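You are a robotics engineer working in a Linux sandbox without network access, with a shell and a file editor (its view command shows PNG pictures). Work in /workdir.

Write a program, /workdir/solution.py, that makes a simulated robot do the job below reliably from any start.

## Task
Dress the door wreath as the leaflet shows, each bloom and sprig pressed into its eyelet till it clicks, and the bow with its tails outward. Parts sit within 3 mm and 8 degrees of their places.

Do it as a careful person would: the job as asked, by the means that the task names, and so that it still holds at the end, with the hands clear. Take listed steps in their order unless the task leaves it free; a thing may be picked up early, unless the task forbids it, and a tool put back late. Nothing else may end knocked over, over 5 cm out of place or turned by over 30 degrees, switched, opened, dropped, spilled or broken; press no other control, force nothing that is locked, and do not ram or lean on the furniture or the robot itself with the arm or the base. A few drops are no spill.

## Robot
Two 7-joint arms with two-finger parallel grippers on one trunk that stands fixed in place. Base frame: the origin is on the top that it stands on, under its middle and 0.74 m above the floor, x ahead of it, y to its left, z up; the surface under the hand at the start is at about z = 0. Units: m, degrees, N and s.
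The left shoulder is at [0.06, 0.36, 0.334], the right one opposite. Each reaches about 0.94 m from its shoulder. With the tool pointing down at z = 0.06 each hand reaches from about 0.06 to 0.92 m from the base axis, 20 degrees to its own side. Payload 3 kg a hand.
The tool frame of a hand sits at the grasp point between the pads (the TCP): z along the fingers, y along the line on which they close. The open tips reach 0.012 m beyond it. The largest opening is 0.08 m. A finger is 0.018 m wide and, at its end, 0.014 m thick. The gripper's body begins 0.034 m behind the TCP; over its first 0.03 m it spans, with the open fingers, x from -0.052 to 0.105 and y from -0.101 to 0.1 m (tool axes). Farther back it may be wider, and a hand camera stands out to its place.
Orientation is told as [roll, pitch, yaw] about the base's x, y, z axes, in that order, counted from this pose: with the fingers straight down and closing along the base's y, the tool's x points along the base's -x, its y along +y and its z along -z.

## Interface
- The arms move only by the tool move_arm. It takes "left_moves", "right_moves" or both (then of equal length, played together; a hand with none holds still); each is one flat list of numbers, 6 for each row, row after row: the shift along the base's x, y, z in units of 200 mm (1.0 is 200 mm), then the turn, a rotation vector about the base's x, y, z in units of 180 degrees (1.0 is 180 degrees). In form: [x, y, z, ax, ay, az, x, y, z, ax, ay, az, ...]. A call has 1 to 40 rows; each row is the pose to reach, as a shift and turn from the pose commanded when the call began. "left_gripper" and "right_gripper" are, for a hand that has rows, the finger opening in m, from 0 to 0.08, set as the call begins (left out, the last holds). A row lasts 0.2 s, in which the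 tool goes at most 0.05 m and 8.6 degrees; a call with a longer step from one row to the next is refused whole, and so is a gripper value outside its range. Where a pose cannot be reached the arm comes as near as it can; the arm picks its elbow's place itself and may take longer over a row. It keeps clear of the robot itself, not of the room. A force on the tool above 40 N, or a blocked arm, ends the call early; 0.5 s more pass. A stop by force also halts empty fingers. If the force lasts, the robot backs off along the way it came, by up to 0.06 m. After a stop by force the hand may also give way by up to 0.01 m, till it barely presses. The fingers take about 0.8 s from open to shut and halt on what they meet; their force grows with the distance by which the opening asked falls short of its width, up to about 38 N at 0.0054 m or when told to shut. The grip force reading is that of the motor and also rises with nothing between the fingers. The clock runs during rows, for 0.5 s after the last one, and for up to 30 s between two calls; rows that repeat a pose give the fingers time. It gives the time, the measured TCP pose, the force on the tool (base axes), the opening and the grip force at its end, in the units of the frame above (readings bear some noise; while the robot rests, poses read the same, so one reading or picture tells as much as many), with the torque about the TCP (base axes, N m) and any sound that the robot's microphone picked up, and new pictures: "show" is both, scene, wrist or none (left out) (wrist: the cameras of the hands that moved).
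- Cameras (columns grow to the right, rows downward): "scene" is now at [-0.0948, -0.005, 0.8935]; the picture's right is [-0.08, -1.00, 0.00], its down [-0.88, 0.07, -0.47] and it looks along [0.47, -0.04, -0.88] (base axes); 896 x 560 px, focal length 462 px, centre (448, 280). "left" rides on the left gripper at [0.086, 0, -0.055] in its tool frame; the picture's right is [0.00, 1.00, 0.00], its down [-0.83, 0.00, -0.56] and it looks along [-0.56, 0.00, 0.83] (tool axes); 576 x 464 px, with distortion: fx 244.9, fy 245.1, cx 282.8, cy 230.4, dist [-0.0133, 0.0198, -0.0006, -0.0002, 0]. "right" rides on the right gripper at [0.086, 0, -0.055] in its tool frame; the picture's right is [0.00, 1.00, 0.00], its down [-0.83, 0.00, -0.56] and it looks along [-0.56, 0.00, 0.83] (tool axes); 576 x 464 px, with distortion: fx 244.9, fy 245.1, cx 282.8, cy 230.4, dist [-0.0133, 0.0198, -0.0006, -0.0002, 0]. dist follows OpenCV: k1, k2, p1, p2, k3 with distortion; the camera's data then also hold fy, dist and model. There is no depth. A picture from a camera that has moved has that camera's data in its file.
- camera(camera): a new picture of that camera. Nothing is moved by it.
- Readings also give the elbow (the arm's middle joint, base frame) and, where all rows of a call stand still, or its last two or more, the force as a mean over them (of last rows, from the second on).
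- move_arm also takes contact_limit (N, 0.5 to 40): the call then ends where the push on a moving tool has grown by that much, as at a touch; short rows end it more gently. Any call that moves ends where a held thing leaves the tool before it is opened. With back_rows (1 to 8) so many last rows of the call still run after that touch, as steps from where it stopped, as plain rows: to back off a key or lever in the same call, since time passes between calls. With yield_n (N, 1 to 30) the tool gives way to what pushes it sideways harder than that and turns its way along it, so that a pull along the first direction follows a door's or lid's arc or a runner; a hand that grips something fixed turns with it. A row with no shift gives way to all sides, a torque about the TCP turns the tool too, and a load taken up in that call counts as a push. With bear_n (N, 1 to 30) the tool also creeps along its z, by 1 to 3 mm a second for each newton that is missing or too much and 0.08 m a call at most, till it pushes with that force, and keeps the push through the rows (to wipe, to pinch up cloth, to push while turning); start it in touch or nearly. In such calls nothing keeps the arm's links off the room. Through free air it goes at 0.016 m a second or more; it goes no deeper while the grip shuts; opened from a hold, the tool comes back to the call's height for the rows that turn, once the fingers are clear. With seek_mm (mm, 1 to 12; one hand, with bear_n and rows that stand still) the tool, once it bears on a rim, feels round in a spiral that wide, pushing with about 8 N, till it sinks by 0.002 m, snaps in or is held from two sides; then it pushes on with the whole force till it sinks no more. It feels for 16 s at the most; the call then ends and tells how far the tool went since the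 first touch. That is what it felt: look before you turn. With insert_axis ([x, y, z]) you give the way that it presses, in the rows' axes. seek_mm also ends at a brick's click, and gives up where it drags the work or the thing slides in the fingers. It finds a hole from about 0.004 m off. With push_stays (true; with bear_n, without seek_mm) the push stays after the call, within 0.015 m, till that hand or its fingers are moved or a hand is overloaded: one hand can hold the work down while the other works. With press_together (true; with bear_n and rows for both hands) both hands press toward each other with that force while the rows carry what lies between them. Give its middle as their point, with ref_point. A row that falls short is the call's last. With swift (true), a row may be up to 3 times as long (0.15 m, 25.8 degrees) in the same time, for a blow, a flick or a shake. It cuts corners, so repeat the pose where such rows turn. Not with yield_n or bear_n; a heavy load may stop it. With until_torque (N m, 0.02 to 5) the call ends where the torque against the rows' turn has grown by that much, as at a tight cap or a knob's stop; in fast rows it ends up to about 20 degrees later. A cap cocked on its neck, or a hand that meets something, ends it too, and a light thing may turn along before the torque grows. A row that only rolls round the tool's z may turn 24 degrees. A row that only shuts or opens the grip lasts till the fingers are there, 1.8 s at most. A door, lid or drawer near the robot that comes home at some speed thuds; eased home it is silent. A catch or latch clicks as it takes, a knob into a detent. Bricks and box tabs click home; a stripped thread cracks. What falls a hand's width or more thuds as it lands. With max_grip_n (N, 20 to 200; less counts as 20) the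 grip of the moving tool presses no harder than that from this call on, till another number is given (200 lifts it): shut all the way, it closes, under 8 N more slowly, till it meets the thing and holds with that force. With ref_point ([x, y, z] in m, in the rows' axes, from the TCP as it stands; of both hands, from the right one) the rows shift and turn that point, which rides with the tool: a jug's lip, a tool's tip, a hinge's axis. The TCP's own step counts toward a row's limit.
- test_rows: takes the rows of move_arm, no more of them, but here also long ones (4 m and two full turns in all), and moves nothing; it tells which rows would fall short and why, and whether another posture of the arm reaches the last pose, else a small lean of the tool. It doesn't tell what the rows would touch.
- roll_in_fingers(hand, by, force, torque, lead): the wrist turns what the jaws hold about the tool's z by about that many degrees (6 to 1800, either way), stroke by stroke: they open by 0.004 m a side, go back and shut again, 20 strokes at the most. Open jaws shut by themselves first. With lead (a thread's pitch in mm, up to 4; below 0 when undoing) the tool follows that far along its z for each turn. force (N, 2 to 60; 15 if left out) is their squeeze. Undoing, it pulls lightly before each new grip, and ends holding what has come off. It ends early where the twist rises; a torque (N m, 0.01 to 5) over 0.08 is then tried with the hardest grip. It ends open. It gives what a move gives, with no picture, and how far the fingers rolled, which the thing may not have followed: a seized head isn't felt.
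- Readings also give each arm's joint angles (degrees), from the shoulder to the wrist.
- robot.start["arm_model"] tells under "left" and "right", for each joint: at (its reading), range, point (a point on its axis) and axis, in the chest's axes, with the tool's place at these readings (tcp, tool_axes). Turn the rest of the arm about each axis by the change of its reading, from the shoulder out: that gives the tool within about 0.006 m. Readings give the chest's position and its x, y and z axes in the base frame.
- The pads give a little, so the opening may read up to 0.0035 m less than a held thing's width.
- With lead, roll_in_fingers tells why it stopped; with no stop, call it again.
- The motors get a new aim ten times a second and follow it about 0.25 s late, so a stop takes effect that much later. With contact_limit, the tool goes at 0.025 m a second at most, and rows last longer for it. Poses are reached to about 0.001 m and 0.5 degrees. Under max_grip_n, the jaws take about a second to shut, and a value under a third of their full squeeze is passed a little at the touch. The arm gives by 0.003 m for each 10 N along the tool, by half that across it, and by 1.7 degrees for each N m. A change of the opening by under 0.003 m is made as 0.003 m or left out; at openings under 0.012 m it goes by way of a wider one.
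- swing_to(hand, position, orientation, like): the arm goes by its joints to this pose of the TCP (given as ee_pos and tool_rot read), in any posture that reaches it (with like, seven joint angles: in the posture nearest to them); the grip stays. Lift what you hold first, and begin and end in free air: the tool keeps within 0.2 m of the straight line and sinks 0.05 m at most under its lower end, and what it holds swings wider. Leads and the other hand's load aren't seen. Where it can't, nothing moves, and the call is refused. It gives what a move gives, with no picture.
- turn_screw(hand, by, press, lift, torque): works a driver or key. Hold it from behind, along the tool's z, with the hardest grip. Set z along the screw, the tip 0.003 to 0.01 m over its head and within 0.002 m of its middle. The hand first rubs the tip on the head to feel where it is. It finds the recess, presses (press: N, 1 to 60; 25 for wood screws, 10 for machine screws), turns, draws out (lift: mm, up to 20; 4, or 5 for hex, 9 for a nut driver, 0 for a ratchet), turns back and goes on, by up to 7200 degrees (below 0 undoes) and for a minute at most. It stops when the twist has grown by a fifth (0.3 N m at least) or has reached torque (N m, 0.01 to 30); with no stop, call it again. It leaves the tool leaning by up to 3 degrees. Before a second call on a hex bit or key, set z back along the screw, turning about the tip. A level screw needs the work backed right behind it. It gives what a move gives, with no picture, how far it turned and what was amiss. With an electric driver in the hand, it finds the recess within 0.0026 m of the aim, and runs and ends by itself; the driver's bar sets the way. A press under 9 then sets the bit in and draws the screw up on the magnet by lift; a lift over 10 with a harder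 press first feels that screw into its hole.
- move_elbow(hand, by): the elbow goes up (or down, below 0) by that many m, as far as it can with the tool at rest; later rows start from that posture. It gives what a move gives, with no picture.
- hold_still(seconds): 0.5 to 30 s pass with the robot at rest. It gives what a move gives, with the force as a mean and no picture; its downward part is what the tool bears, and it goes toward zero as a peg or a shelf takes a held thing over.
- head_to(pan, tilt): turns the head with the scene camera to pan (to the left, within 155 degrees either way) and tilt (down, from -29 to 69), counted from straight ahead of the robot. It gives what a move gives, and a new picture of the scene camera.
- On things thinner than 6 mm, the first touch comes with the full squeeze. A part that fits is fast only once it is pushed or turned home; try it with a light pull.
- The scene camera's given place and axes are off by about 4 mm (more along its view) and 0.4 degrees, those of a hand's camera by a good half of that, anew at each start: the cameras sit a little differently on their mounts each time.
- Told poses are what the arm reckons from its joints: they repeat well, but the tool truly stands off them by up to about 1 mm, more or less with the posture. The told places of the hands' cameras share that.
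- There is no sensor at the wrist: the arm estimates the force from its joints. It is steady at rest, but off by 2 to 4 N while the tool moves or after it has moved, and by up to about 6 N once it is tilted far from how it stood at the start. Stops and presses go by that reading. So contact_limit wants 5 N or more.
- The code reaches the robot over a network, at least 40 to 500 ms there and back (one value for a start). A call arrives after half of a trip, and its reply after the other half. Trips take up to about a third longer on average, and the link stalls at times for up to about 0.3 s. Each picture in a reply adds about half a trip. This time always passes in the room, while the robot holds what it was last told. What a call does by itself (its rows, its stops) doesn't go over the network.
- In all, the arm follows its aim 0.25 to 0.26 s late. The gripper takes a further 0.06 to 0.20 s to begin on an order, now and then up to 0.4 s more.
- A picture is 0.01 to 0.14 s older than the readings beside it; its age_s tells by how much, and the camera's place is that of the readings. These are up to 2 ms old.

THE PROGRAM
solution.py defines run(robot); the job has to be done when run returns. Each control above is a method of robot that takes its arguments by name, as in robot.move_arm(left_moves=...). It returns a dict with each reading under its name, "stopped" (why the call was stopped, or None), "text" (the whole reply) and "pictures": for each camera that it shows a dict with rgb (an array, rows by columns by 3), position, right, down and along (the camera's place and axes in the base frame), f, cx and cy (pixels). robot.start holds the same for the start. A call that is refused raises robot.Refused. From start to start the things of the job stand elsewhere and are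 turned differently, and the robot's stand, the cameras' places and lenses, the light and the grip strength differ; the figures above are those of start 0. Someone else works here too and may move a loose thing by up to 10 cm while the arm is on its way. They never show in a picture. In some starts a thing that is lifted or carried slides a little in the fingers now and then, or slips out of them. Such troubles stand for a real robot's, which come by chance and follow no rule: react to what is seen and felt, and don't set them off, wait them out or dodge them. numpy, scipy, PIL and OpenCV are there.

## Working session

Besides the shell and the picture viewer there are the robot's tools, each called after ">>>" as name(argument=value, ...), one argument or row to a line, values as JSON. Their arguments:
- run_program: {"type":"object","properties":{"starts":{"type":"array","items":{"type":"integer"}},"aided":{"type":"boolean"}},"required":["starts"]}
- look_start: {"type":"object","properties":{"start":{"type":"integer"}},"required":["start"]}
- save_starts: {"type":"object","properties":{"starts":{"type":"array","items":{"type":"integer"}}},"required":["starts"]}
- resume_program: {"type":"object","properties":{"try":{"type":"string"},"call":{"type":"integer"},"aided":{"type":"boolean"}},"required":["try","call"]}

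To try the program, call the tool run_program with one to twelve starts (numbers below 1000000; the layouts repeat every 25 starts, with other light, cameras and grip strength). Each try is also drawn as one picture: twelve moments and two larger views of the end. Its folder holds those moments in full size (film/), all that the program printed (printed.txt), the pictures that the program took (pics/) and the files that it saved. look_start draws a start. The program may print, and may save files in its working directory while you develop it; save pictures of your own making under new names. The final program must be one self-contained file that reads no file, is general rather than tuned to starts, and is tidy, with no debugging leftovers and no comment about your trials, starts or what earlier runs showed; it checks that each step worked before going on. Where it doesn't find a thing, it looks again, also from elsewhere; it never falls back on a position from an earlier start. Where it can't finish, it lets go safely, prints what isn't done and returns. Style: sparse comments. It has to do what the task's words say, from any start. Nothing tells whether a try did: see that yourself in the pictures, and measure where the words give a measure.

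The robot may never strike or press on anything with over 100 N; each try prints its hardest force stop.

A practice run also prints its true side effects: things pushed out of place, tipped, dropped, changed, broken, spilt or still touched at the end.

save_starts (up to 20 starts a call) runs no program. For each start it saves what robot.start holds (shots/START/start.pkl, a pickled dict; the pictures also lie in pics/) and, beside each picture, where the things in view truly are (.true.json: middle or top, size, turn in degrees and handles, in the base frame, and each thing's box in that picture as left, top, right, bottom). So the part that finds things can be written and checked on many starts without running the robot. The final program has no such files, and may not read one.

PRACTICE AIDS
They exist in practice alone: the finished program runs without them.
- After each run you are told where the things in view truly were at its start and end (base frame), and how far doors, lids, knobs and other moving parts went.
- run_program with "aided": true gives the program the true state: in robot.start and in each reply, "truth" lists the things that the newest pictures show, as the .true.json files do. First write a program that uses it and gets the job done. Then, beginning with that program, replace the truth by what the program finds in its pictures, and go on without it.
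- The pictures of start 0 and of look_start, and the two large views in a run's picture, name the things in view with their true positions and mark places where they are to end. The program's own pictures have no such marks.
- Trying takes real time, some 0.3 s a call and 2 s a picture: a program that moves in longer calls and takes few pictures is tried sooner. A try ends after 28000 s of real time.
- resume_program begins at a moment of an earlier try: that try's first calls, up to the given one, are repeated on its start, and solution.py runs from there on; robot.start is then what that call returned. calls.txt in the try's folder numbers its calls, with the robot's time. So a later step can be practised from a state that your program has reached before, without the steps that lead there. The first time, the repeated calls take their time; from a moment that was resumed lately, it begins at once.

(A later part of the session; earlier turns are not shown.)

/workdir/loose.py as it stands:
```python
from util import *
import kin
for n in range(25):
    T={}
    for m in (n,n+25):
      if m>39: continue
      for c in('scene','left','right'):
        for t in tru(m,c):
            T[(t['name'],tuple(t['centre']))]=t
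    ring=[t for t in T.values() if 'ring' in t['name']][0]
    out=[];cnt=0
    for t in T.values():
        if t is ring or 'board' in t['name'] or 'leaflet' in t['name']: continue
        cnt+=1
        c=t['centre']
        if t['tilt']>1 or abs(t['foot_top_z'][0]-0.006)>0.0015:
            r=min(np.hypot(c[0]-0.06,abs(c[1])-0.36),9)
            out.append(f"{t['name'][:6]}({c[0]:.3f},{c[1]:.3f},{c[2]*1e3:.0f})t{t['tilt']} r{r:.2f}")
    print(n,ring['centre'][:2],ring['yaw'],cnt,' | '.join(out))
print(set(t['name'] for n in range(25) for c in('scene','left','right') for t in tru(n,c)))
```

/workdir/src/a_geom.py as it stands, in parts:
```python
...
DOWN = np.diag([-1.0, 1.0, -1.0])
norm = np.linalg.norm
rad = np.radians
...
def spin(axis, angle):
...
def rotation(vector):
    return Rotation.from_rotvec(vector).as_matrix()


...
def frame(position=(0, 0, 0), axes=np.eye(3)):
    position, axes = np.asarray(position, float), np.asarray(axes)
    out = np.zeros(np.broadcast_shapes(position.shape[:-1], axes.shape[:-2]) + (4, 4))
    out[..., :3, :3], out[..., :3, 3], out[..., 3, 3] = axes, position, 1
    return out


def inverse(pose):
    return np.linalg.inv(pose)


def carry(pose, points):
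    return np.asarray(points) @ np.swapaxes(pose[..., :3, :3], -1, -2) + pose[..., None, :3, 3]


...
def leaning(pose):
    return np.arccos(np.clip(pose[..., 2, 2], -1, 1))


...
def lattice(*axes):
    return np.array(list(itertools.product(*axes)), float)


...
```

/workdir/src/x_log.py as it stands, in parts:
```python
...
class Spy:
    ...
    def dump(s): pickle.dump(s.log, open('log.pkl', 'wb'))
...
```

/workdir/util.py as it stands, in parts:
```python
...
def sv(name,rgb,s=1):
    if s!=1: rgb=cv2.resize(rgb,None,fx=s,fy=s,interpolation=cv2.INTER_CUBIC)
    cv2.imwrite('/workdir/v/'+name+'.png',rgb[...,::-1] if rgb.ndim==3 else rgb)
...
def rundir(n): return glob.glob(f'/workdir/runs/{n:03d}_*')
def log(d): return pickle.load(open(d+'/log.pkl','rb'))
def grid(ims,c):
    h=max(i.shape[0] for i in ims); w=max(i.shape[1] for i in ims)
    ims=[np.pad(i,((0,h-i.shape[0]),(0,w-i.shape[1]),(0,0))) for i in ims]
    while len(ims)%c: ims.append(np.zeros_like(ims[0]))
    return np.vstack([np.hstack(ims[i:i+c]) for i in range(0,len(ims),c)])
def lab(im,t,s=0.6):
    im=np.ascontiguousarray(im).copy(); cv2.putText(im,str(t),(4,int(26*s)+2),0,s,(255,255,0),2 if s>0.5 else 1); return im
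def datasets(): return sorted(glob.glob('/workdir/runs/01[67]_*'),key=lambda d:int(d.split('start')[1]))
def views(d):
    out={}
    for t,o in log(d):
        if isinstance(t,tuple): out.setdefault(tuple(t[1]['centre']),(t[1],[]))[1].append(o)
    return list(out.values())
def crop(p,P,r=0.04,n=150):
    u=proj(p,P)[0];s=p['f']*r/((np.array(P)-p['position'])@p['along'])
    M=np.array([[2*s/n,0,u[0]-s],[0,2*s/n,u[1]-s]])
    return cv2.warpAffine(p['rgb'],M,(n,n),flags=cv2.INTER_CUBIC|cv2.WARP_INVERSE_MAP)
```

View /workdir/start0/pics/000_scene.png

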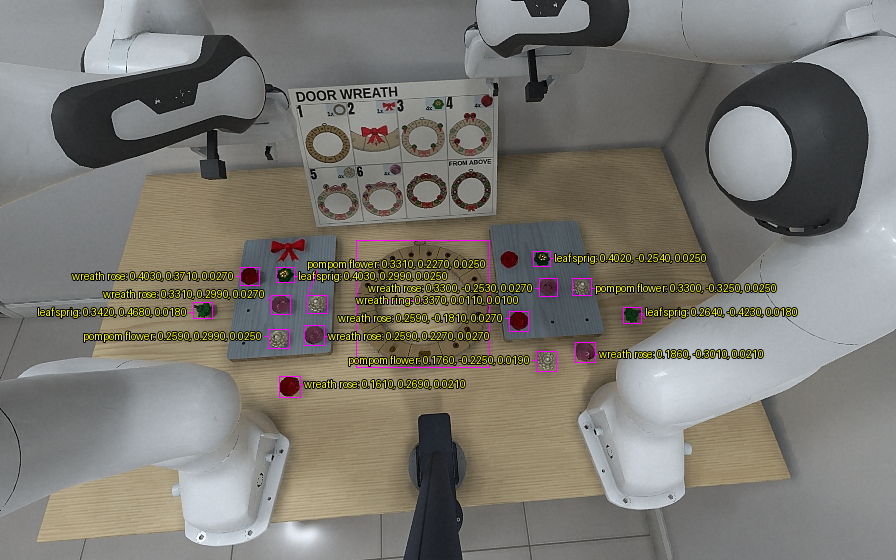

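```bash
cd /workdir && python loose.py; python -c "
from util import *
d=datasets()[0]
L=log(d)
sv('a',grid([L[0][1]['pictures']['scene']['rgb'], np.hstack([L[1][1]['pictures']['left']['rgb'],L[1][1]['pictures']['right']['rgb']])],1))
print({k:(v if k!='rgb' else v.shape) for k,v in L[1][1]['pictures']['left'].items()})
print([k for k in L[1][1]])
"
```

```text
0 [0.337, 0.011] -91.0 15 leaf s(0.342,0.468,18)t150 r0.30 | leaf s(0.264,-0.423,18)t150 r0.21 | wreath(0.161,0.269,21)t0 r0.14 | wreath(0.186,-0.301,21)t0 r0.14 | pompom(0.176,-0.225,19)t0 r0.18
1 [0.353, -0.166] -90.0 18 pompom(0.180,0.160,19)t0 r0.23 | wreath(0.135,0.071,21)t0 r0.30 | leaf s(0.436,-0.556,24)t4 r0.42 | wreath(0.353,-0.165,10)t0 r0.35
2 [0.295, -0.179] -90.0 15 pompom(0.150,0.073,19)t0 r0.30 | wreath(0.184,0.151,21)t0 r0.24
3 [0.34, -0.082] -95.0 15 pompom(0.105,0.223,19)t0 r0.14
4 [0.31, 0.03] 88.0 15 pompom(0.199,0.304,14)t49 r0.15 | wreath(0.184,-0.278,21)t0 r0.15 | pompom(0.193,-0.202,19)t0 r0.21
5 [0.309, -0.23] -92.0 15 leaf s(0.416,-0.055,13)t54 r0.47 | pompom(0.061,0.070,19)t0 r0.29 | leaf s(0.344,-0.637,13)t54 r0.40
6 [0.356, -0.176] -97.0 15 pompom(0.089,0.059,19)t0 r0.30 | wreath(0.208,0.169,21)t0 r0.24 | wreath(0.519,0.162,20)t56 r0.50
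7 [0.362, -0.18] -86.0 16 pompom(0.148,0.075,19)t0 r0.30 | wreath(0.147,0.141,21)t0 r0.24
8 [0.362, -0.172] -90.0 15 pompom(0.170,0.059,19)t0 r0.32 | wreath(0.092,0.098,21)t0 r0.26
9 [0.35, 0.011] -90.0 15 leaf s(0.348,0.412,13)t54 r0.29 | pompom(0.180,0.331,14)t49 r0.12 | pompom(0.183,-0.230,19)t0 r0.18
10 [0.313, -0.17] -93.0 15 pompom(0.177,0.054,19)t0 r0.33 | wreath(0.067,0.149,21)t0 r0.21 | leaf s(0.431,-0.569,13)t54 r0.43
11 [0.326, -0.225] -90.0 14 leaf s(0.215,0.220,18)t150 r0.21 | pompom(0.089,0.046,19)t0 r0.32 | wreath(0.089,0.120,21)t0 r0.24 | wreath(0.481,0.108,24)t90 r0.49
12 [0.354, 0.03] -88.0 16 pompom(0.184,-0.228,19)t0 r0.18
13 [0.355, 0.122] -88.0 19 wreath(0.167,-0.124,21)t0 r0.26 | pompom(0.181,-0.223,19)t0 r0.18
14 [0.365, -0.085] -92.0 15 leaf s(0.336,0.323,13)t53 r0.28 | wreath(0.110,0.198,21)t0 r0.17 | pompom(0.176,-0.304,19)t0 r0.13
15 [0.342, 0.112] 90.0 15 wreath(0.168,-0.191,21)t0 r0.20 | pompom(0.189,-0.106,19)t0 r0.28
16 [0.366, -0.075] -89.0 15 leaf s(0.523,0.278,13)t55 r0.47 | pompom(0.078,0.163,19)t0 r0.20 | wreath(0.156,0.228,21)t0 r0.16
17 [0.359, 0.027] -86.0 15 leaf s(0.345,0.474,18)t150 r0.31 | wreath(0.166,0.292,21)t0 r0.13 | wreath(0.173,-0.221,21)t0 r0.18
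18 [0.33, 0.027] -85.0 15 wreath(0.175,0.325,21)t0 r0.12 | wreath(0.167,-0.273,21)t0 r0.14 | leaf s(0.404,-0.370,13)t53 r0.34 | pompom(0.190,-0.199,19)t0 r0.21
19 [0.362, 0.03] -92.0 15 leaf s(0.299,0.469,18)t150 r0.26 | pompom(0.157,0.252,19)t0 r0.15 | wreath(0.084,0.189,21)t180 r0.17 | pompom(0.172,-0.277,19)t0 r0.14
20 [0.371, 0.133] -90.0 15 leaf s(0.321,0.568,18)t150 r0.33 | pompom(0.183,-0.126,19)t0 r0.26
21 [0.308, -0.226] -89.0 15 leaf s(0.476,0.144,13)t55 r0.47 | pompom(0.109,0.018,19)t0 r0.35
22 [0.354, 0.121] -88.0 15 wreath(0.174,-0.136,21)t0 r0.25
23 [0.358, -0.079] 3.0 15 leaf s(0.340,0.322,13)t54 r0.28 | pompom(0.117,0.208,19)t0 r0.16 | pompom(0.171,-0.311,19)t0 r0.12
24 [0.348, -0.181] -91.0 15 leaf s(0.334,0.269,18)t150 r0.29 | pompom(0.091,0.052,19)t0 r0.31 | wreath(0.166,0.108,21)t0 r0.27
{'wreath rose', 'leaf sprig', 'door wreath leaflet', 'bloom and sprig board', 'wreath bow', 'pompom flower', 'wreath ring'}
{'position': array([0.2034, 0.3598, 0.5748]), 'right': array([2.9e-03, 1.0e+00, 6.0e-04]), 'down': array([ 0.9444, -0.0029,  0.3288]), 'along': array([ 3.288e-01, -3.000e-04, -9.444e-01]), 'f': 244.9, 'cx': 282.8, 'cy': 230.4, 'fy': 245.1, 'dist': array([-0.0133,  0.0198, -0.0006, -0.0002,  0.    ]), 'model': 'radial', 'age_s': 0.022, 'rgb': (464, 576, 3)}
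['stopped', 'text', 'time', 'left_ee_pos', 'left_tool_rot', 'left_force', 'left_mean force', 'left_ft_torque', 'left_grip_width', 'left_finger_force', 'left_joint angles', 'left_elbow', 'right_ee_pos', 'right_tool_rot', 'right_force', 'right_mean force', 'right_ft_torque', 'right_grip_width', 'right_finger_force', 'right_joint angles', 'right_elbow', "left joints allow a turn about the tool's z of", "right joints allow a turn about the tool's z of", 'chest position', 'chest axes', 'head pan, tilt', 'truth', 'pictures']
```

View /workdir/v/a.png

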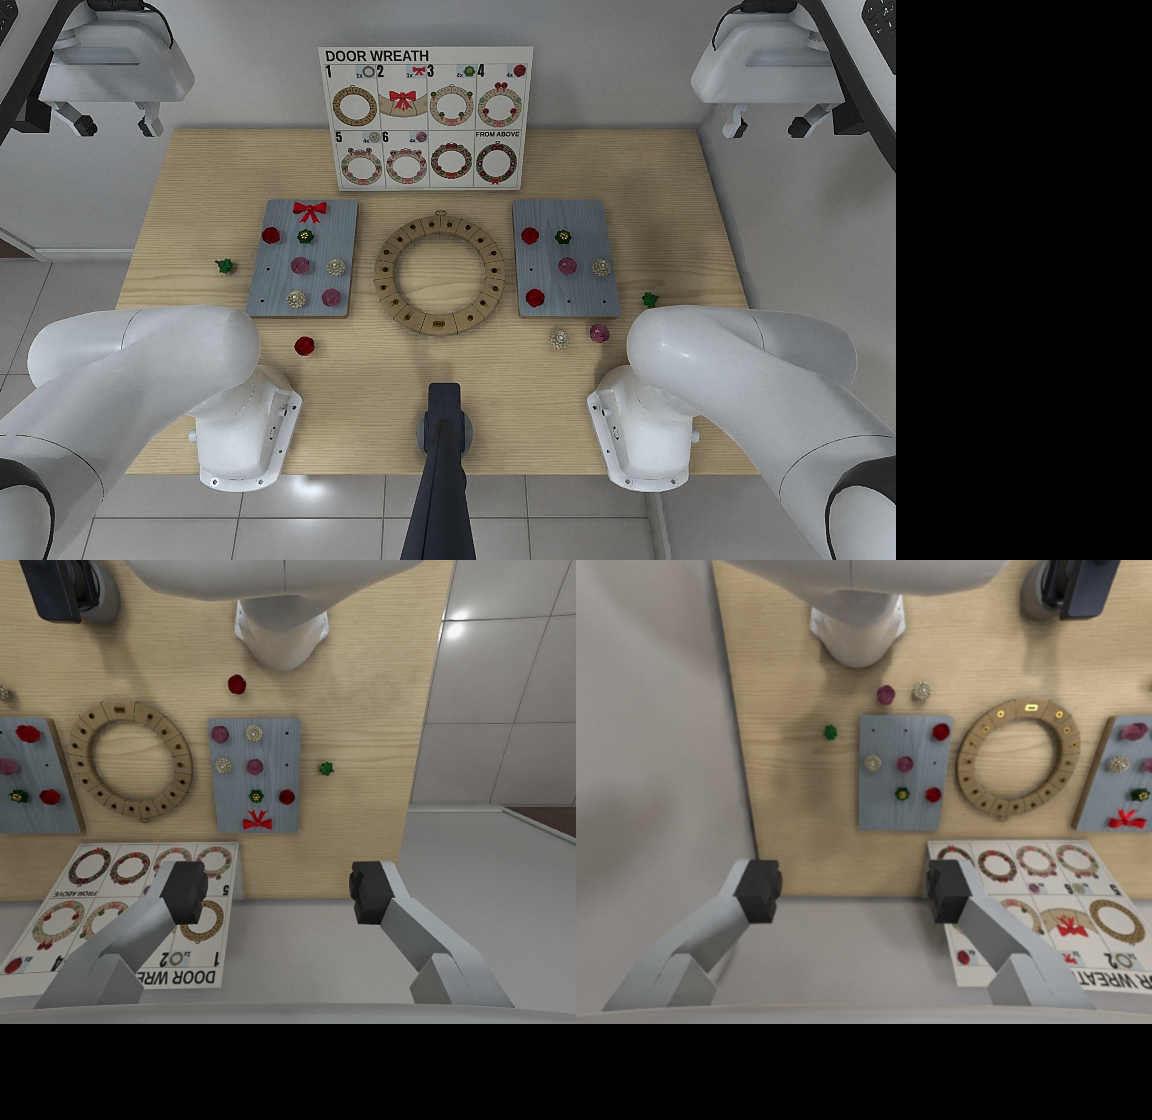

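```bash
cd /workdir && python -c "
from util import *
ims=[]
for d in datasets():
    for t,os_ in views(d):
        if 'pompom' in t['name'] or 'bow' in t['name'] or t['tilt']>170:
            for o in os_[:3]:
                p=list(o['pictures'].values())[0]
                ims.append(lab(crop(p,t['centre'],0.055 if 'bow' in t['name'] else 0.035,140),d.split('start')[1]+' t%d'%t['tilt'],0.4))
print(len(ims)); sv('a',grid(ims[:60],10))
"
```

```text
46
```

View /workdir/v/a.png

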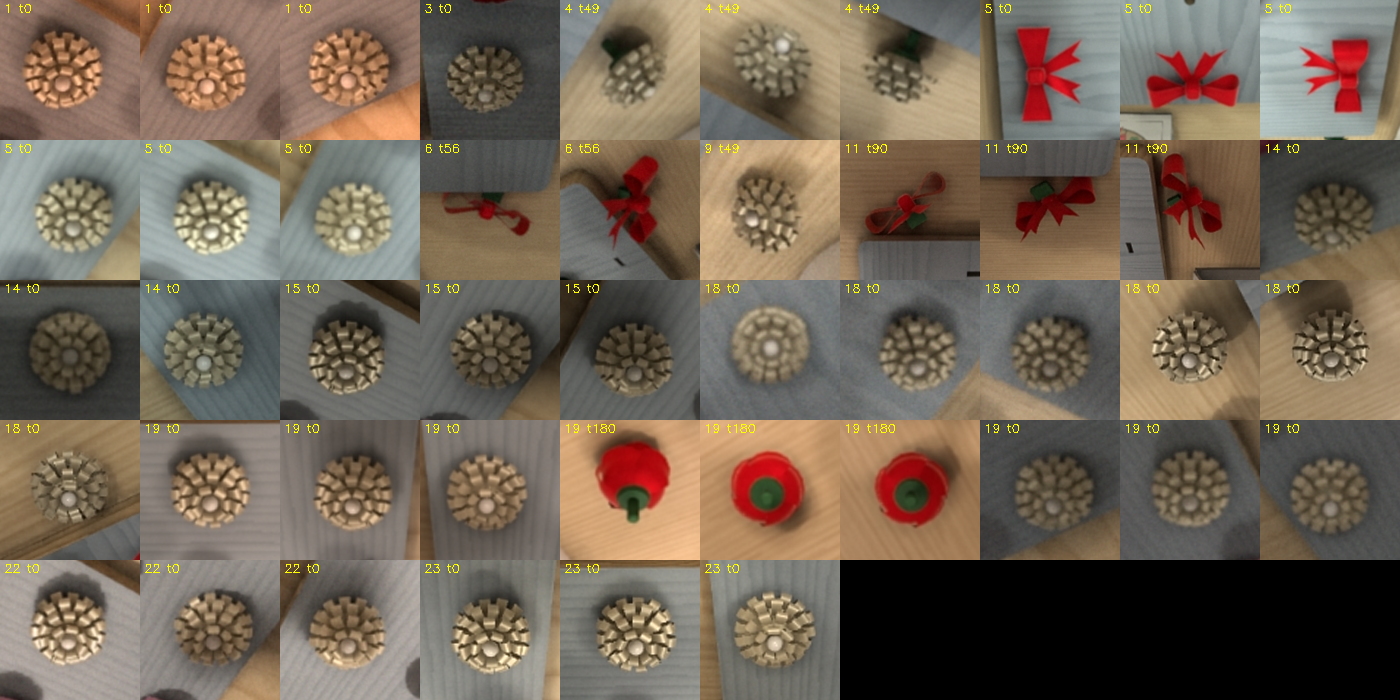

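```bash
cd /workdir && cat > src/d_pic.py <<'EOF'


# ---------------------------------------------------------------- pictures

MOUNT = frame((0.0856, 0, -0.0548), [[0, -0.8267, -0.5626], [1, 0, 0], [0, -0.5626, 0.8267]])


def ramp(values, low, high):
    return np.clip((values - low) / (high - low), 0, 1).astype(np.float32)


def blur(image, sigma):
    return cv2.GaussianBlur(image, (0, 0), sigma)


def plane(xs, ys, z):
    return np.stack(np.broadcast_arrays(xs[:, None], ys, z), -1)


def nudge(pose, change):
    """The pose moved in its own axes by a shift and a rotation vector."""
    return pose @ frame(change[:3], rotation(change[3:]))


class Picture:
    """A picture as tones: log red over green, log green over blue and log green, all zero on the table's wood."""

    def __init__(self, data, pose, wood=None):
        self.pose, self.lens = pose, data.get('dist', np.zeros(5))
        self.focal, self.middle = np.array([data['f'], data.get('fy', data['f'])]), np.array([data['cx'], data['cy']])
        logs = np.log(data['rgb'].astype(np.float32) + 4)
        self.tone = np.dstack([logs[..., 0] - logs[..., 1], logs[..., 1] - logs[..., 2], logs[..., 1]])
        self.wood = self.find_wood() if wood is None else wood
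        self.tone -= self.wood

    def find_wood(self):
        tones = self.sample(plane(np.arange(0.12, 0.48, 0.005), np.arange(-0.42, 0.36, 0.005), 0.0)).reshape(-1, 3)
        tones = tones[np.isfinite(tones[:, 0])]
        yellow = tones @ [0.5, 1, 0]
        low, high = np.percentile(yellow, (55, 82))
        return np.median(tones[(yellow >= low) & (yellow <= high)], 0)

    def local(self, points):
        return (points - self.pose[:3, 3]) @ self.pose[:3, :3]

    def pixels(self, points):
        local = self.local(points)
        flat = local[..., :2] / np.maximum(local[..., 2:], 0.01)
        x, y, square = flat[..., 0], flat[..., 1], (flat ** 2).sum(-1, keepdims=True)
        k1, k2, p1, p2, k3 = self.lens
        skew = 2 * flat * (p1 * y + p2 * x)[..., None] + square * np.array([p2, p1])
        return (flat * (1 + square * (k1 + square * (k2 + square * k3))) + skew) * self.focal + self.middle

    def sample(self, points, image=None):
        """What the picture shows at a sheet of points; not a number outside it."""
        at = self.pixels(points).astype(np.float32)
        return cv2.remap(self.tone if image is None else image, at, None, cv2.INTER_LINEAR, borderValue=[np.nan] * 4)


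def hue(tone):
    """Magenta against green: zero on wood, boards and anything grey, in light and shade."""
    return 0.84 * tone[..., 0] - 0.54 * tone[..., 1]


def bumps(tone, size):
    """Contrast that runs in all directions, unlike that of edges and grain; `size` is its scale in pixels."""
    light = blur(tone[..., 2] + tone[..., 0] * np.minimum(np.abs(hue(tone)), 0.6), 0.45 * size)
    dx, dy = np.gradient(light)
    xx, xy, yy = (blur(product, 1.5 * size) for product in (dx * dx, dx * dy, dy * dy))
    return size * np.sqrt(np.maximum((xx + yy) / 2 - np.hypot((xx - yy) / 2, xy), 0))
EOF
cat > dev.py <<'EOF'
from util import *
import glob
def load(*names):
    G={}
    for n in names: exec(compile(open(f'/workdir/src/{n}.py').read(),n,'exec'),G)
    return G
G=load('a_geom','b_space','c_arms',*[f[13:-3] for f in sorted(glob.glob('/workdir/src/[d-w]_*.py'))]); globals().update({k:v for k,v in G.items() if not k.startswith('__')})
np.set_printoptions(linewidth=200, suppress=True, precision=4)
def tool_of(o,h): return frame(o[h+'_ee_pos'],Rotation.from_euler('xyz',o[h+'_tool_rot'],degrees=True).as_matrix()@DOWN)
def pic(o,h,wood=None):
    p=o['pictures'][h]
    pose=frame(p['position'],np.stack([p['right'],p['down'],p['along']],1)) if h=='scene' else tool_of(o,h)@MOUNT
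    P=Picture(p,pose,wood); P.rgb=p['rgb']; return P
def survey(L): return {'scene':pic(L[0][1],'scene'),'left':pic(L[1][1],'left'),'right':pic(L[1][1],'right')}
def truths(L):
    s={}
    for _,o in L:
        for t in o.get('truth',[]): s[tuple(t['centre'])]=t
    return list(s.values())
def u8(x,s=255): 
    x=np.clip(np.nan_to_num(x)*s,0,255).astype(np.uint8); return x if x.ndim==3 else np.dstack([x]*3)
EOF
cat > t.py <<'EOF'
from dev import *
ims=[]
for d in datasets():
    L=log(d);S=survey(L)
    for t,os_ in views(d):
        if 'pompom' in t['name'] and (t['foot_top_z'][0]<0.003 or len(ims)%15==0):
            for o in os_[:3]:
                h=list(o['pictures'])[0];p=pic(o,h,S[h].wood)
                g=np.arange(-40,40)*0.0009; c=np.array(t['centre'])
                pts=c+g[None,:,None]*p.pose[:3,0]+g[:,None,None]*p.pose[:3,1]
                T=np.nan_to_num(p.sample(pts))
                ims+= [cv2.resize(x,None,fx=1.4,fy=1.4) for x in (u8(p.sample(pts,p.rgb.astype(np.float32)),1),u8(bumps(T,1.5),2500),u8(np.dstack([-T[...,1]*3,-hue(T)*2,T[...,2]+.3])))]
print(len(ims)); sv('a',grid(ims[:84],12))
EOF
python t.py
```

```text
39
```

View /workdir/v/a.png

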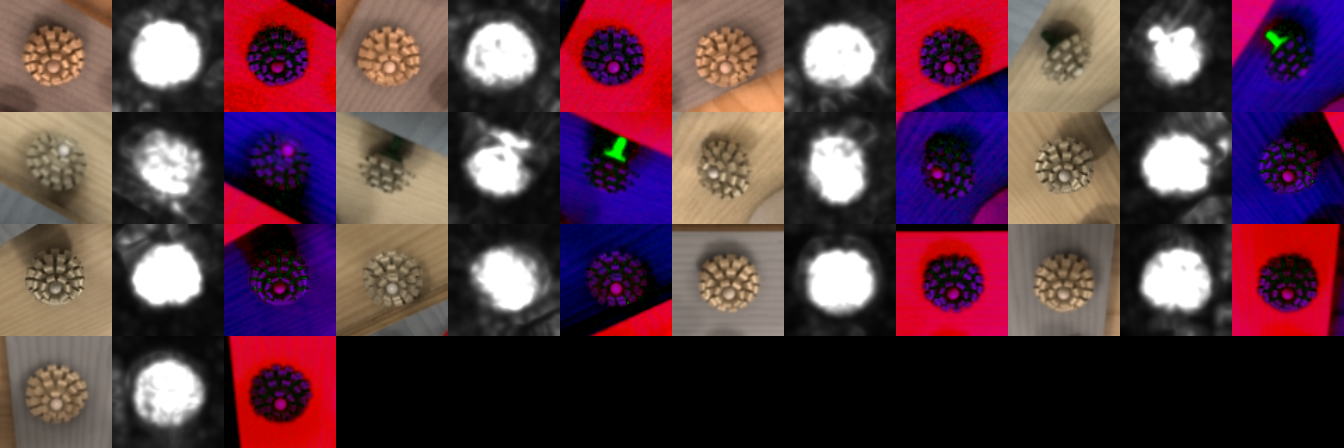

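```bash
cd /workdir && python -c "
from util import *
ims=[]
for d in datasets():
    for t,os_ in views(d):
        if 'bow' in t['name'] and d.split('start')[1] in ('5','6','11'):
            for o in os_[:3]:
                p=list(o['pictures'].values())[0]
                c=crop(p,t['centre'],0.045,300).astype(float); c=(255*(c/c.max())**0.7).astype(np.uint8)
                ims.append(lab(c,d.split('start')[1]+' t%d'%t['tilt'],0.5))
            print(t)
sv('a',grid(ims,4))
for r in (4,5,6,7,8):
    print(r,[str(t)[:14] for t,o in log(rundir(r)[0])])
"
```

```text
{'name': 'wreath bow', 'centre': [0.416, 0.06, 0.021], 'size': [0.071, 0.048, 0.031], 'yaw': -88.0, 'tilt': 0, 'foot_top_z': [0.006, 0.037]}
{'name': 'wreath bow', 'centre': [0.519, 0.162, 0.02], 'size': [0.071, 0.048, 0.031], 'yaw': -116.0, 'tilt': 56, 'foot_top_z': [-0.009, 0.048]}
{'name': 'wreath bow', 'centre': [0.481, 0.108, 0.024], 'size': [0.071, 0.048, 0.031], 'yaw': -57.0, 'tilt': 90, 'foot_top_z': [0.0, 0.048]}
4 ['ring', 'ringtop', 'slot', 'slot2', 'bow', 'bow2', 'sprigud', 'sprigud2', 'leaf', 'pom', 'scene']
5 ['rv', 'sprig_down', 'sprig_grip', 'sprig_lift', 'sprig_side', 'sprig_side2', 'sprig_after', 'rose_down', 'rose_grip', 'rose_lift', 'rose_side', 'rose_side2', 'rose_after', 'pom_down', 'pom_grip', 'pom_lift', 'pom_side', 'pom_side2', 'pom_after', 'bowabove']
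6 ['cal', 'cal', 'cal', 'cal', 'cal', 'cal', 'cal', 'cal', 'cal', 'cal', 'cal', 'cal', 'cal', 'cal', 'cal', 'cal', 'bow_above', 'bow_down', 'bow_grip', 'bow_lift', 'hand_0', 'hand_45', 'hand_90', 'hand_135', 'hand_180', 'under', 'under2', 'under3_45', 'under3_90', 'under3_135', 'scene']
7 ['above', 'hover', 'try(0, 0)', 'try(0, 1)', 'try(0, -1)', 'try(1, 0)', 'try(-1, 0)', 'try(0, 1.6)', 'try(0, -1.6)', 'try(1.6, 0)', 'try(-1.6, 0)', 'try(0, 2.3)', 'try(0, -2.3)', 'try(2.3, 0)', 'try(-2.3, 0)', 'seek', 'after']
8 ['hover', 'relax', 'pull', 'pull', 'pull', 'after', 'hover', 'relax', 'pull', 'pull', 'pull', 'after', 'hover', 'relax', 'pull', 'pull', 'pull', 'after']
```

View /workdir/v/a.png

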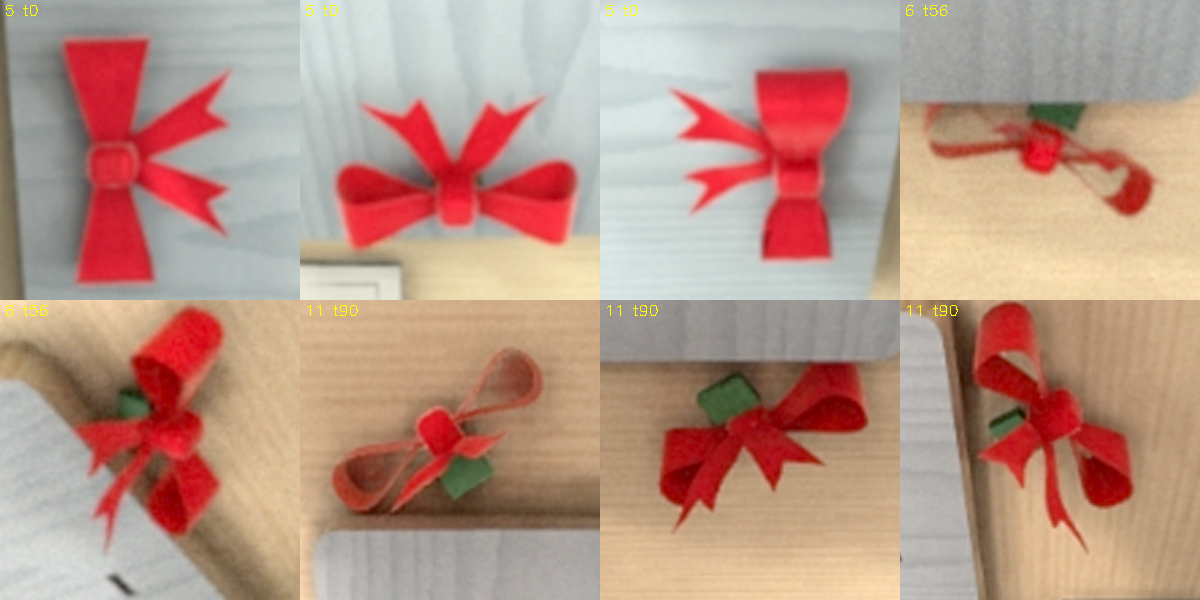

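```bash
cd /workdir && cat > src/e_fit.py <<'EOF'


# ---------------------------------------------------------------- the parts' shapes and poses

# A part's frame has its origin at the stem's tip and z toward the head; a bow's tails point along y. Sizes in mm.
HEAD, STEM, HEART = np.eye(3) * 255


def lathe(*profile):
    angles = np.linspace(0, 2 * np.pi, 16, endpoint=False)
    return np.array([(r * np.cos(a), r * np.sin(a), h) for r, h in profile for a in angles])


def bow_pieces(loop=((5, 5.2, 21), (24, 10, 29.8), (30, 11.4, 30.6), (34, 12, 27.5), (35.5, 12, 23),
                     (34, 12, 18.3), (30, 11.4, 15.6), (24, 10, 15.3), (5, 5.2, 18)),
               tail=((7, 4, 14.5), (24.5, 35, 14), (12.5, 28, 14), (9, 35.5, 14), (0, 7, 14.5))):
    pieces = [(STEM, lattice((-8, 8), (-2.25, 2.25), (0, 12))), (HEAD, lattice((-5.5, 5.5), (-7, 7), (12.5, 26.5)))]
    for side in (1, -1):
        for ends in zip(loop, loop[1:]):
            pieces.append((HEAD, np.array([(side * x, s * y, z) for x, y, z in ends for s in (1, -1)])))
        for corners in ((0, 1, 2, 4), (0, 2, 3, 4)):
            pieces.append((HEAD, np.array(tail)[list(corners)] * [side, 1, 1]))
    return pieces


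STALK = [(STEM, lathe((2.7, 0), (2.7, 12))), (STEM, lathe((7.8, 12), (7.8, 15)))]
ROSE = STALK + [(HEAD, lathe((9, 15), (15, 21), (17.7, 28), (17.5, 32), (14, 38), (9, 41)))]
SHAPES = {
    'bow': bow_pieces(), 'red rose': ROSE, 'pink rose': ROSE,
    'sprig': STALK + [(STEM, lathe((7, 15), (16, 22), (13, 31))), (HEART, lathe((7, 33), (5, 36)))],
    'pompom': STALK + [(HEAD, lathe((11, 15), (18, 20), (17, 27), (13, 33))), (HEART, lathe((3.7, 34), (2.3, 36.5)))]}
SHAPES = {kind: [(paint, points / 1000) for paint, points in pieces] for kind, pieces in SHAPES.items()}
OUTLINE = {kind: np.vstack([points for _, points in pieces]) for kind, pieces in SHAPES.items()}
CORE = np.array([0, 0, 0.025])


def core(pose):
    return pose[..., :3, 3] + pose[..., :3, :3] @ CORE


def evidence(kind, tone, grain):
    """How much each pixel looks like the part's head, its green and its heart; `grain` is the pixels in a petal."""
    red, blue, tint = tone[..., 0], -tone[..., 1], hue(tone)
    green = ramp(-tint, 0.15, 0.45) * ramp(-red, 0.1, 0.3)
    head = heart = np.zeros_like(green)
    if kind == 'sprig':
        heart = ramp(-blue, 0.15, 0.4) * ramp(-red, 0.5, 0.1) * ramp(blur(green, 3 * grain), 0.25, 0.45)
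    elif kind == 'pompom':
        rough = bumps(tone, grain) * ramp(blur(np.abs(tint), 1.5 * grain), 0.3, 0.12)
        white = ramp(blue, 0.1, 0.22)
        head = ramp(rough, 0.008, 0.02) * (1 - white) * (1 - green)
        heart = white * ramp(blur(head, 3 * grain), 0.55, 0.7) * ramp(tone[..., 2] - blur(tone[..., 2], 3 * grain), 0, 0.15)
    else:
        head = ramp(tint, 0.15, 0.5) if kind == 'pink rose' else ramp(tint, 0.25, 0.9)
    return np.dstack([head, green, heart])


class Sight:
    """What one picture shows of a part, on a sheet that faces the camera at the part's place."""

    def __init__(self, picture, kind, centre, radius, covers=(), pitch=0.0007):
        along = centre - picture.pose[:3, 3]
        self.eye, self.focal, self.half = picture.pose[:3, 3], norm(along) / pitch, int(radius / pitch / 4) * 4
        down = np.cross(along, picture.pose[:3, 0])
        self.axes = np.stack([axis / norm(axis) for axis in (np.cross(down, along), down, along)], 1)
        steps = (np.arange(-self.half, self.half) + 0.5) * pitch
        tone = picture.sample(centre + steps[None, :, None] * self.axes[:, 0] + steps[:, None, None] * self.axes[:, 1])
        known = np.isfinite(tone[..., 0]).astype(np.uint8)
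        for cover in covers:
            if ((cover - self.eye) @ self.axes[:, 2]).min() > 0.01:
                cv2.fillConvexPoly(known, cv2.convexHull(self.corners(cover)), 0, shift=4)
        self.pieces, self.known = SHAPES[kind], known[..., None].astype(np.float32)
        self.seen = evidence(kind, np.nan_to_num(tone), 0.00135 / pitch)
        self.points, self.cuts = OUTLINE[kind], np.cumsum([len(points) for _, points in self.pieces])[:-1]
        self.middles = np.array([points.mean(0) for _, points in self.pieces])

    def corners(self, points):
        local = (points - self.eye) @ self.axes
        return np.rint(16 * (local[:, :2] / np.maximum(local[:, 2:], 0.01) * self.focal + self.half - 0.5)).astype(np.int32)

    def draw(self, pose):
        image = np.zeros(self.seen.shape, np.uint8)
        corners = np.split(self.corners(carry(pose, self.points)), self.cuts)
        for i in np.argsort(-norm(carry(pose, self.middles) - self.eye, axis=1)):
            cv2.fillConvexPoly(image, cv2.convexHull(corners[i]), self.pieces[i][0].tolist(), cv2.LINE_AA, 4)
        return image * np.float32(1 / 255)

    def misfit(self, pose, cell):
        """Differences between the drawn part and the picture, averaged over cells of so many pixels."""
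        size = 2 * self.half // cell
        small = cv2.resize((self.draw(pose) - self.seen) * self.known, (size, size), interpolation=cv2.INTER_AREA)
        return (blur(small, 0.7) * np.float32([cell, 1.3 * cell, 1.3 * cell])).ravel()

    def overlap(self, pose):
        drawn, seen = self.draw(pose) * self.known, self.seen * self.known
        near = cv2.dilate(drawn.max(2), np.ones((13, 13)))[..., None]
        return np.minimum(drawn, seen).sum() / max(np.maximum(drawn, seen * near).sum(), 200)


def settle(sights, pose, belief, cells=(4, 2), rounds=7):
    """Pose that best explains the sights, and its cost; `belief` gives further residuals of a pose."""
    pivot = frame(CORE)
    for cell in cells:
        def residuals(trial):
            return np.concatenate([sight.misfit(trial, cell) for sight in sights] + [np.float32(belief(trial))])

        def moved(change):
            return nudge(pose @ pivot, change * [1, 1, 1, 40, 40, 40] * 0.00035 * cell) @ inverse(pivot)

        now = residuals(pose)
        for _ in range(rounds):
            slopes = np.array([residuals(moved(unit / 2)) - residuals(moved(-unit / 2)) for unit in np.eye(6)])
            change = np.linalg.solve(slopes @ slopes.T + 0.2 * cell * np.eye(6), -slopes @ now)
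            trials = [moved(change * share) for share in (0.5, 1, 2)]
            results = [residuals(trial) for trial in trials]
            best = np.argmin([result @ result for result in results])
            gain = now @ now - results[best] @ results[best]
            if gain > 0:
                pose, now = trials[best], results[best]
            if gain < 0.002 * (now @ now):
                break
    return pose, now @ now


def stance(centre, tilt, toward, twist=0.0):
    axes = spin(2, toward) @ spin(1, tilt) @ spin(2, twist)
    return frame(centre - axes @ CORE, axes)


def locate(sights, kind, centre):
    """Pose of a part that lies anyhow near the centre."""
    def belief(pose):
        lowest = carry(pose, OUTLINE[kind])[:, 2].min()
        return [1500 * (lowest - np.clip(lowest, 0, 0.02))]

    turns = rad(np.arange(0, 360, 45))
    if kind == 'bow':
        guesses = [stance(centre, rad(tilt), turn, rad(90)) for tilt in (0, 60, 100, 180) for turn in turns]
    else:
        guesses = [stance(centre, rad(tilt), 0) for tilt in (0, 180)]
        guesses += [stance(centre, rad(tilt), turn) for tilt in (55, 135) for turn in turns]
    first = sorted((settle(sights, guess, belief, [8], 3) for guess in guesses), key=lambda fit: fit[1])
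    second = min((settle(sights, pose, belief, [4]) for pose, _ in first[:5]), key=lambda fit: fit[1])
    return settle(sights, second[0], belief, [2])[0]
EOF
cat >> dev.py <<'EOF'
def kind_of(t,p):
    n=t['name']
    if 'rose' not in n: return [k for k in ('bow','sprig','pompom') if k in n][0]
    g=np.arange(-8,9)*.001; T=p.sample(np.array(t['centre'])+g[None,:,None]*p.pose[:3,0]*1.6+g[:,None,None]*p.pose[:3,1]*1.6)
    return 'red rose' if np.nanpercentile(hue(T),70)>1.45 else 'pink rose'
def show(p,s,pose,n=130):
    steps=(np.arange(-s.half,s.half)+.5)/s.focal
    pts=s.eye+s.axes[:,2]+steps[None,:,None]*s.axes[:,0]+steps[:,None,None]*s.axes[:,1]
    im=np.nan_to_num(p.sample(pts,p.rgb.astype(np.float32))); im=u8((im/im.max())**.8)
    im=cv2.resize(im,(n,n),interpolation=cv2.INTER_CUBIC); D=cv2.resize(s.draw(pose),(n,n)); E=cv2.resize(u8(s.seen*s.known+.3*(1-s.known)),(n,n))
    for c,col in enumerate([(255,255,0),(0,255,255),(255,255,255)]):
        cs,_=cv2.findContours((D[...,c]>.5).astype(np.uint8),cv2.RETR_LIST,cv2.CHAIN_APPROX_NONE)
        cv2.drawContours(im,cs,-1,col,1); cv2.drawContours(E,cs,-1,col,1)
    return im,E
EOF
cat > t.py <<'EOF'
from dev import *
import time,sys
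ims=[];out=[]
for d in datasets():
    L=log(d);S=survey(L)
    for t,os_ in views(d):
        P=[pic(o,list(o['pictures'])[0],S[list(o['pictures'])[0]].wood) for o in os_]
        k=kind_of(t,P[0]); c=np.array(t['centre'])+np.random.default_rng(1).normal(0,.004,3)
        t0=time.time();ss=[Sight(p,k,c,.065 if k=='bow' else .045) for p in P]
        pose=locate(ss,k,c)
        ov=[s.overlap(pose) for s in ss]
        e=(core(pose)-t['centre'])*1e3
        print(d.split('start')[1],k,len(P),'tilt %d/%d'%(np.degrees(leaning(pose)),t['tilt']),np.round(e,1),'low %.1f'%(carry(pose,OUTLINE[k])[:,2].min()*1e3),np.round(ov,2),'%.1fs'%(time.time()-t0))
        out.append((d,t,k,pose))
        if t['tilt']>1 and k!='sprig' or k=='bow' or (k=='sprig' and len(out)%3==0):
            for p,s in zip(P[:2],ss): ims+=show(p,s,pose,115)
pickle.dump(out,open('fits.pkl','wb'))
sv('a',grid(ims[:96],12))
EOF
python t.py
```

```text
0 sprig 1 tilt 151/150 [ 3.6 -1.8 -0.8] low 5.2 [0.9] 0.2s
0 sprig 3 tilt 6/0 [ 1.6 -0.5  4.8] low 4.6 [0.57 0.63 0.57] 0.5s
0 red rose 3 tilt 8/0 [-0.3 -0.   4.8] low 6.7 [0.84 0.9  0.84] 0.5s
0 sprig 3 tilt 152/150 [-0.8  3.4 -6.8] low -0.8 [0.84 0.77 0.82] 0.5s
1 pink rose 3 tilt 10/0 [0.6 1.  3.3] low 5.3 [0.89 0.84 0.84] 0.4s
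1 pompom 3 tilt 5/0 [ 0.7 -0.7  4.5] low 4.3 [0.74 0.8  0.72] 0.5s
1 sprig 3 tilt 6/4 [ 0.6 -1.2  4. ] low 2.8 [0.53 0.59 0.54] 0.5s
3 sprig 3 tilt 5/0 [0.2 0.1 3.3] low 3.2 [0.58 0.52 0.54] 0.5s
3 pompom 1 tilt 1/0 [-2.7 -2.3  5.5] low 5.5 [0.86] 0.2s
4 pompom 3 tilt 15/49 [ 2.7 -0.2  9.2] low -1.7 [0.61 0.54 0.57] 0.4s
4 sprig 3 tilt 4/0 [ 1.4  0.4 -0.2] low -0.3 [0.54 0.59 0.57] 0.5s
5 bow 3 tilt 0/0 [11.5  0.6 13.6] low 9.6 [0.87 0.85 0.82] 1.6s
5 pompom 3 tilt 5/0 [-0.2 -0.9 10.1] low 10.0 [0.83 0.84 0.84] 0.4s
5 sprig 1 tilt 63/54 [ 7.5  0.8 -0.1] low -2.6 [0.61] 0.2s
5 pink rose 3 tilt 0/0 [ 0.3 -1.1  8.9] low 10.9 [0.89 0.93 0.88] 0.5s
5 sprig 3 tilt 51/54 [-0.6 -3.3  6.6] low 1.9 [0.58 0.55 0.55] 0.5s
6 sprig 3 tilt 5/0 [-0.1  1.   4.5] low 4.3 [0.64 0.61 0.62] 0.5s
6 bow 2 tilt 52/56 [13.1 -4.6 -4.6] low -1.9 [0.51 0.82] 1.1s
6 sprig 3 tilt 5/0 [0.2 1.1 4.3] low 4.2 [0.6  0.64 0.62] 0.5s
9 sprig 3 tilt 49/54 [0.3 3.5 4.2] low -1.2 [0.46 0.63 0.56] 0.5s
9 pompom 1 tilt 27/49 [ 21.6 -30.8  36.6] low 27.2 [0.72] 0.2s
9 pink rose 3 tilt 3/0 [ 0.1 -0.1  5.4] low 7.3 [0.93 0.93 0.94] 0.4s
9 pink rose 3 tilt 5/0 [0.2 0.3 6.6] low 8.5 [0.94 0.91 0.91] 0.4s
11 sprig 3 tilt 150/150 [ 2.1 -3.5 -7.5] low -1.5 [0.87 0.88 0.85] 0.5s
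11 sprig 3 tilt 4/0 [0.2 0.6 3.1] low 2.9 [0.65 0.69 0.63] 0.5s
11 bow 3 tilt 90/90 [  7.7   5.3 -13.1] low -1.7 [0.51 0.8  0.76] 1.5s
14 sprig 3 tilt 51/53 [-2.2  3.1 -0.4] low -5.2 [0.64 0.62 0.61] 0.5s
14 pompom 3 tilt 4/0 [-1.1  0.2  7.3] low 7.2 [0.72 0.8  0.79] 0.5s
14 pink rose 3 tilt 8/0 [ 0.7 -0.6  5.8] low 7.6 [0.89 0.82 0.86] 0.5s
15 pompom 3 tilt 4/0 [ 0.1 -0.3  8.9] low 8.8 [0.82 0.83 0.85] 0.4s
15 sprig 3 tilt 1/0 [0.3 0.1 8.5] low 8.4 [0.64 0.63 0.54] 0.5s
18 pompom 3 tilt 1/0 [-1.  -0.3  4.6] low 4.5 [0.82 0.81 0.79] 0.5s
18 pompom 3 tilt 5/0 [3.5 2.1 8.7] low 2.5 [0.58 0.58 0.56] 0.5s
18 sprig 3 tilt 53/53 [ 3.  -4.5 -2.1] low -6.3 [0.63 0.62 0.57] 0.5s
19 sprig 3 tilt 150/150 [-0.8 -3.9 -5.8] low 0.2 [0.8  0.86 0.86] 0.5s
19 pompom 3 tilt 3/0 [-0.1 -0.1  6. ] low 5.9 [0.84 0.84 0.87] 0.4s
19 red rose 3 tilt 178/180 [-0.3 -0.1 -5.3] low -0.5 [0.85 0.86 0.85] 0.5s
19 pompom 3 tilt 3/0 [ 0.7 -0.2  6.7] low 6.6 [0.8  0.84 0.86] 0.5s
20 sprig 3 tilt 150/150 [-0.3 -3.9 -9.6] low -3.6 [0.81 0.86 0.83] 0.5s
20 red rose 3 tilt 7/0 [ 0.4 -0.7  2. ] low 3.9 [0.88 0.9  0.89] 0.4s
20 pink rose 3 tilt 9/0 [ 0.  -0.4  1.7] low 3.6 [0.87 0.9  0.87] 0.4s
21 sprig 3 tilt 48/55 [ 4.2 -1.1 -0.7] low -6.1 [0.6  0.62 0.63] 0.5s
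21 red rose 3 tilt 4/0 [0.1 1.4 5.3] low 7.2 [0.9  0.86 0.85] 0.5s
21 pink rose 3 tilt 1/0 [ 1.9 -0.   5.2] low 7.1 [0.89 0.86 0.85] 0.5s
22 pompom 3 tilt 4/0 [-0.2 -0.6  3.8] low 3.7 [0.76 0.85 0.88] 0.5s
22 pink rose 3 tilt 6/0 [-0.   0.4  3.8] low -0.4 [0.93 0.91 0.91] 0.5s
23 sprig 3 tilt 50/54 [-0.3  3.9  2.7] low -2.2 [0.6  0.61 0.61] 0.5s
23 red rose 3 tilt 6/0 [0.2 0.2 5.7] low 7.6 [0.87 0.89 0.89] 0.5s
23 pompom 3 tilt 2/0 [-0.2 -0.3  6.3] low 6.2 [0.8  0.81 0.83] 0.4s
```

View /workdir/v/a.png

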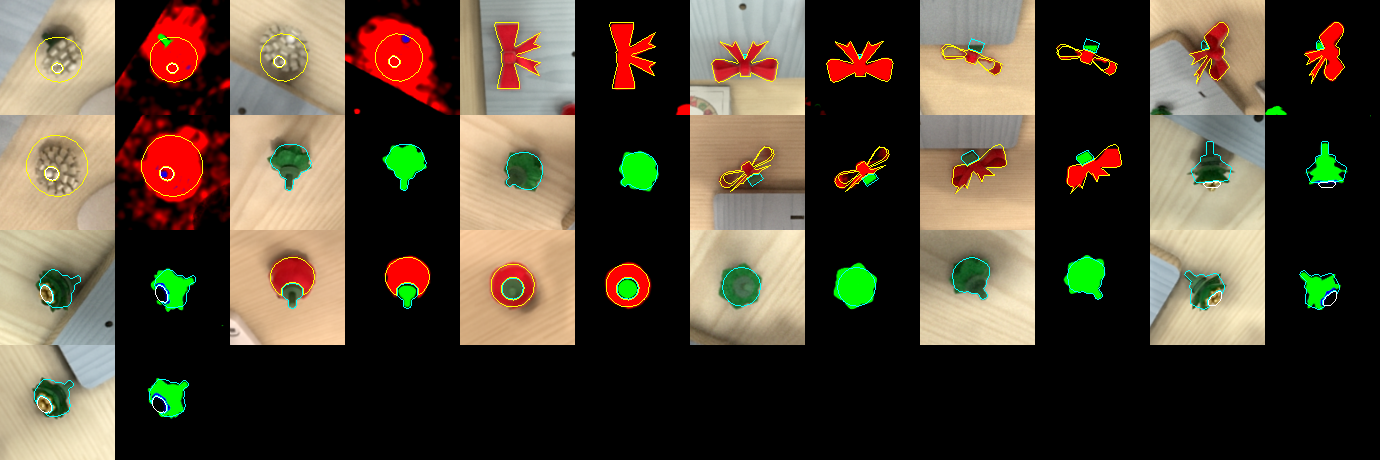

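```bash
cd /workdir && cat > t.py <<'EOF'
from dev import *
ims=[]
for d in datasets():
    L=log(d);S=survey(L);p=S['scene']
    ims.append(lab(cv2.resize(p.rgb[0:420,90:800],None,fx=.48,fy=.48,interpolation=cv2.INTER_AREA),d.split('start')[1]))
    T=truths(L)
    print(d.split('start')[1],len(T),[(t['name'][:4],t['centre'][:2],t['yaw']) for t in T if 'leaflet' in t['name'] or 'board' in t['name']])
sv('a',grid(ims,4))
p=survey(log(datasets()[0]))['scene']
def ray(u,v): return p.pose[:3,:3]@np.r_[(np.array([u,v])-p.middle)/p.focal,1]
for a,b in (((338,190),(520,188)),((319,47),(533,47))):
    A,B=ray(*a),ray(*b); s=0.42/norm(A-B); print(p.pose[:3,3]+s*A,p.pose[:3,3]+s*B)
EOF
python t.py
```

```text
0 16 []
1 17 []
3 17 []
4 16 []
5 20 [('bloo', [0.318, 0.057], -88.0), ('bloo', [0.316, -0.512], -89.0)]
6 18 []
9 16 []
11 19 [('bloo', [0.315, 0.05], -90.0)]
14 16 []
15 17 []
18 16 []
19 16 []
20 17 []
21 19 [('bloo', [0.315, 0.05], -90.0)]
22 17 []
23 16 []
[0.5423 0.253  0.0126] [ 0.546  -0.167   0.0145]
[0.7007 0.2521 0.2629] [ 0.7002 -0.1679  0.2629]
```

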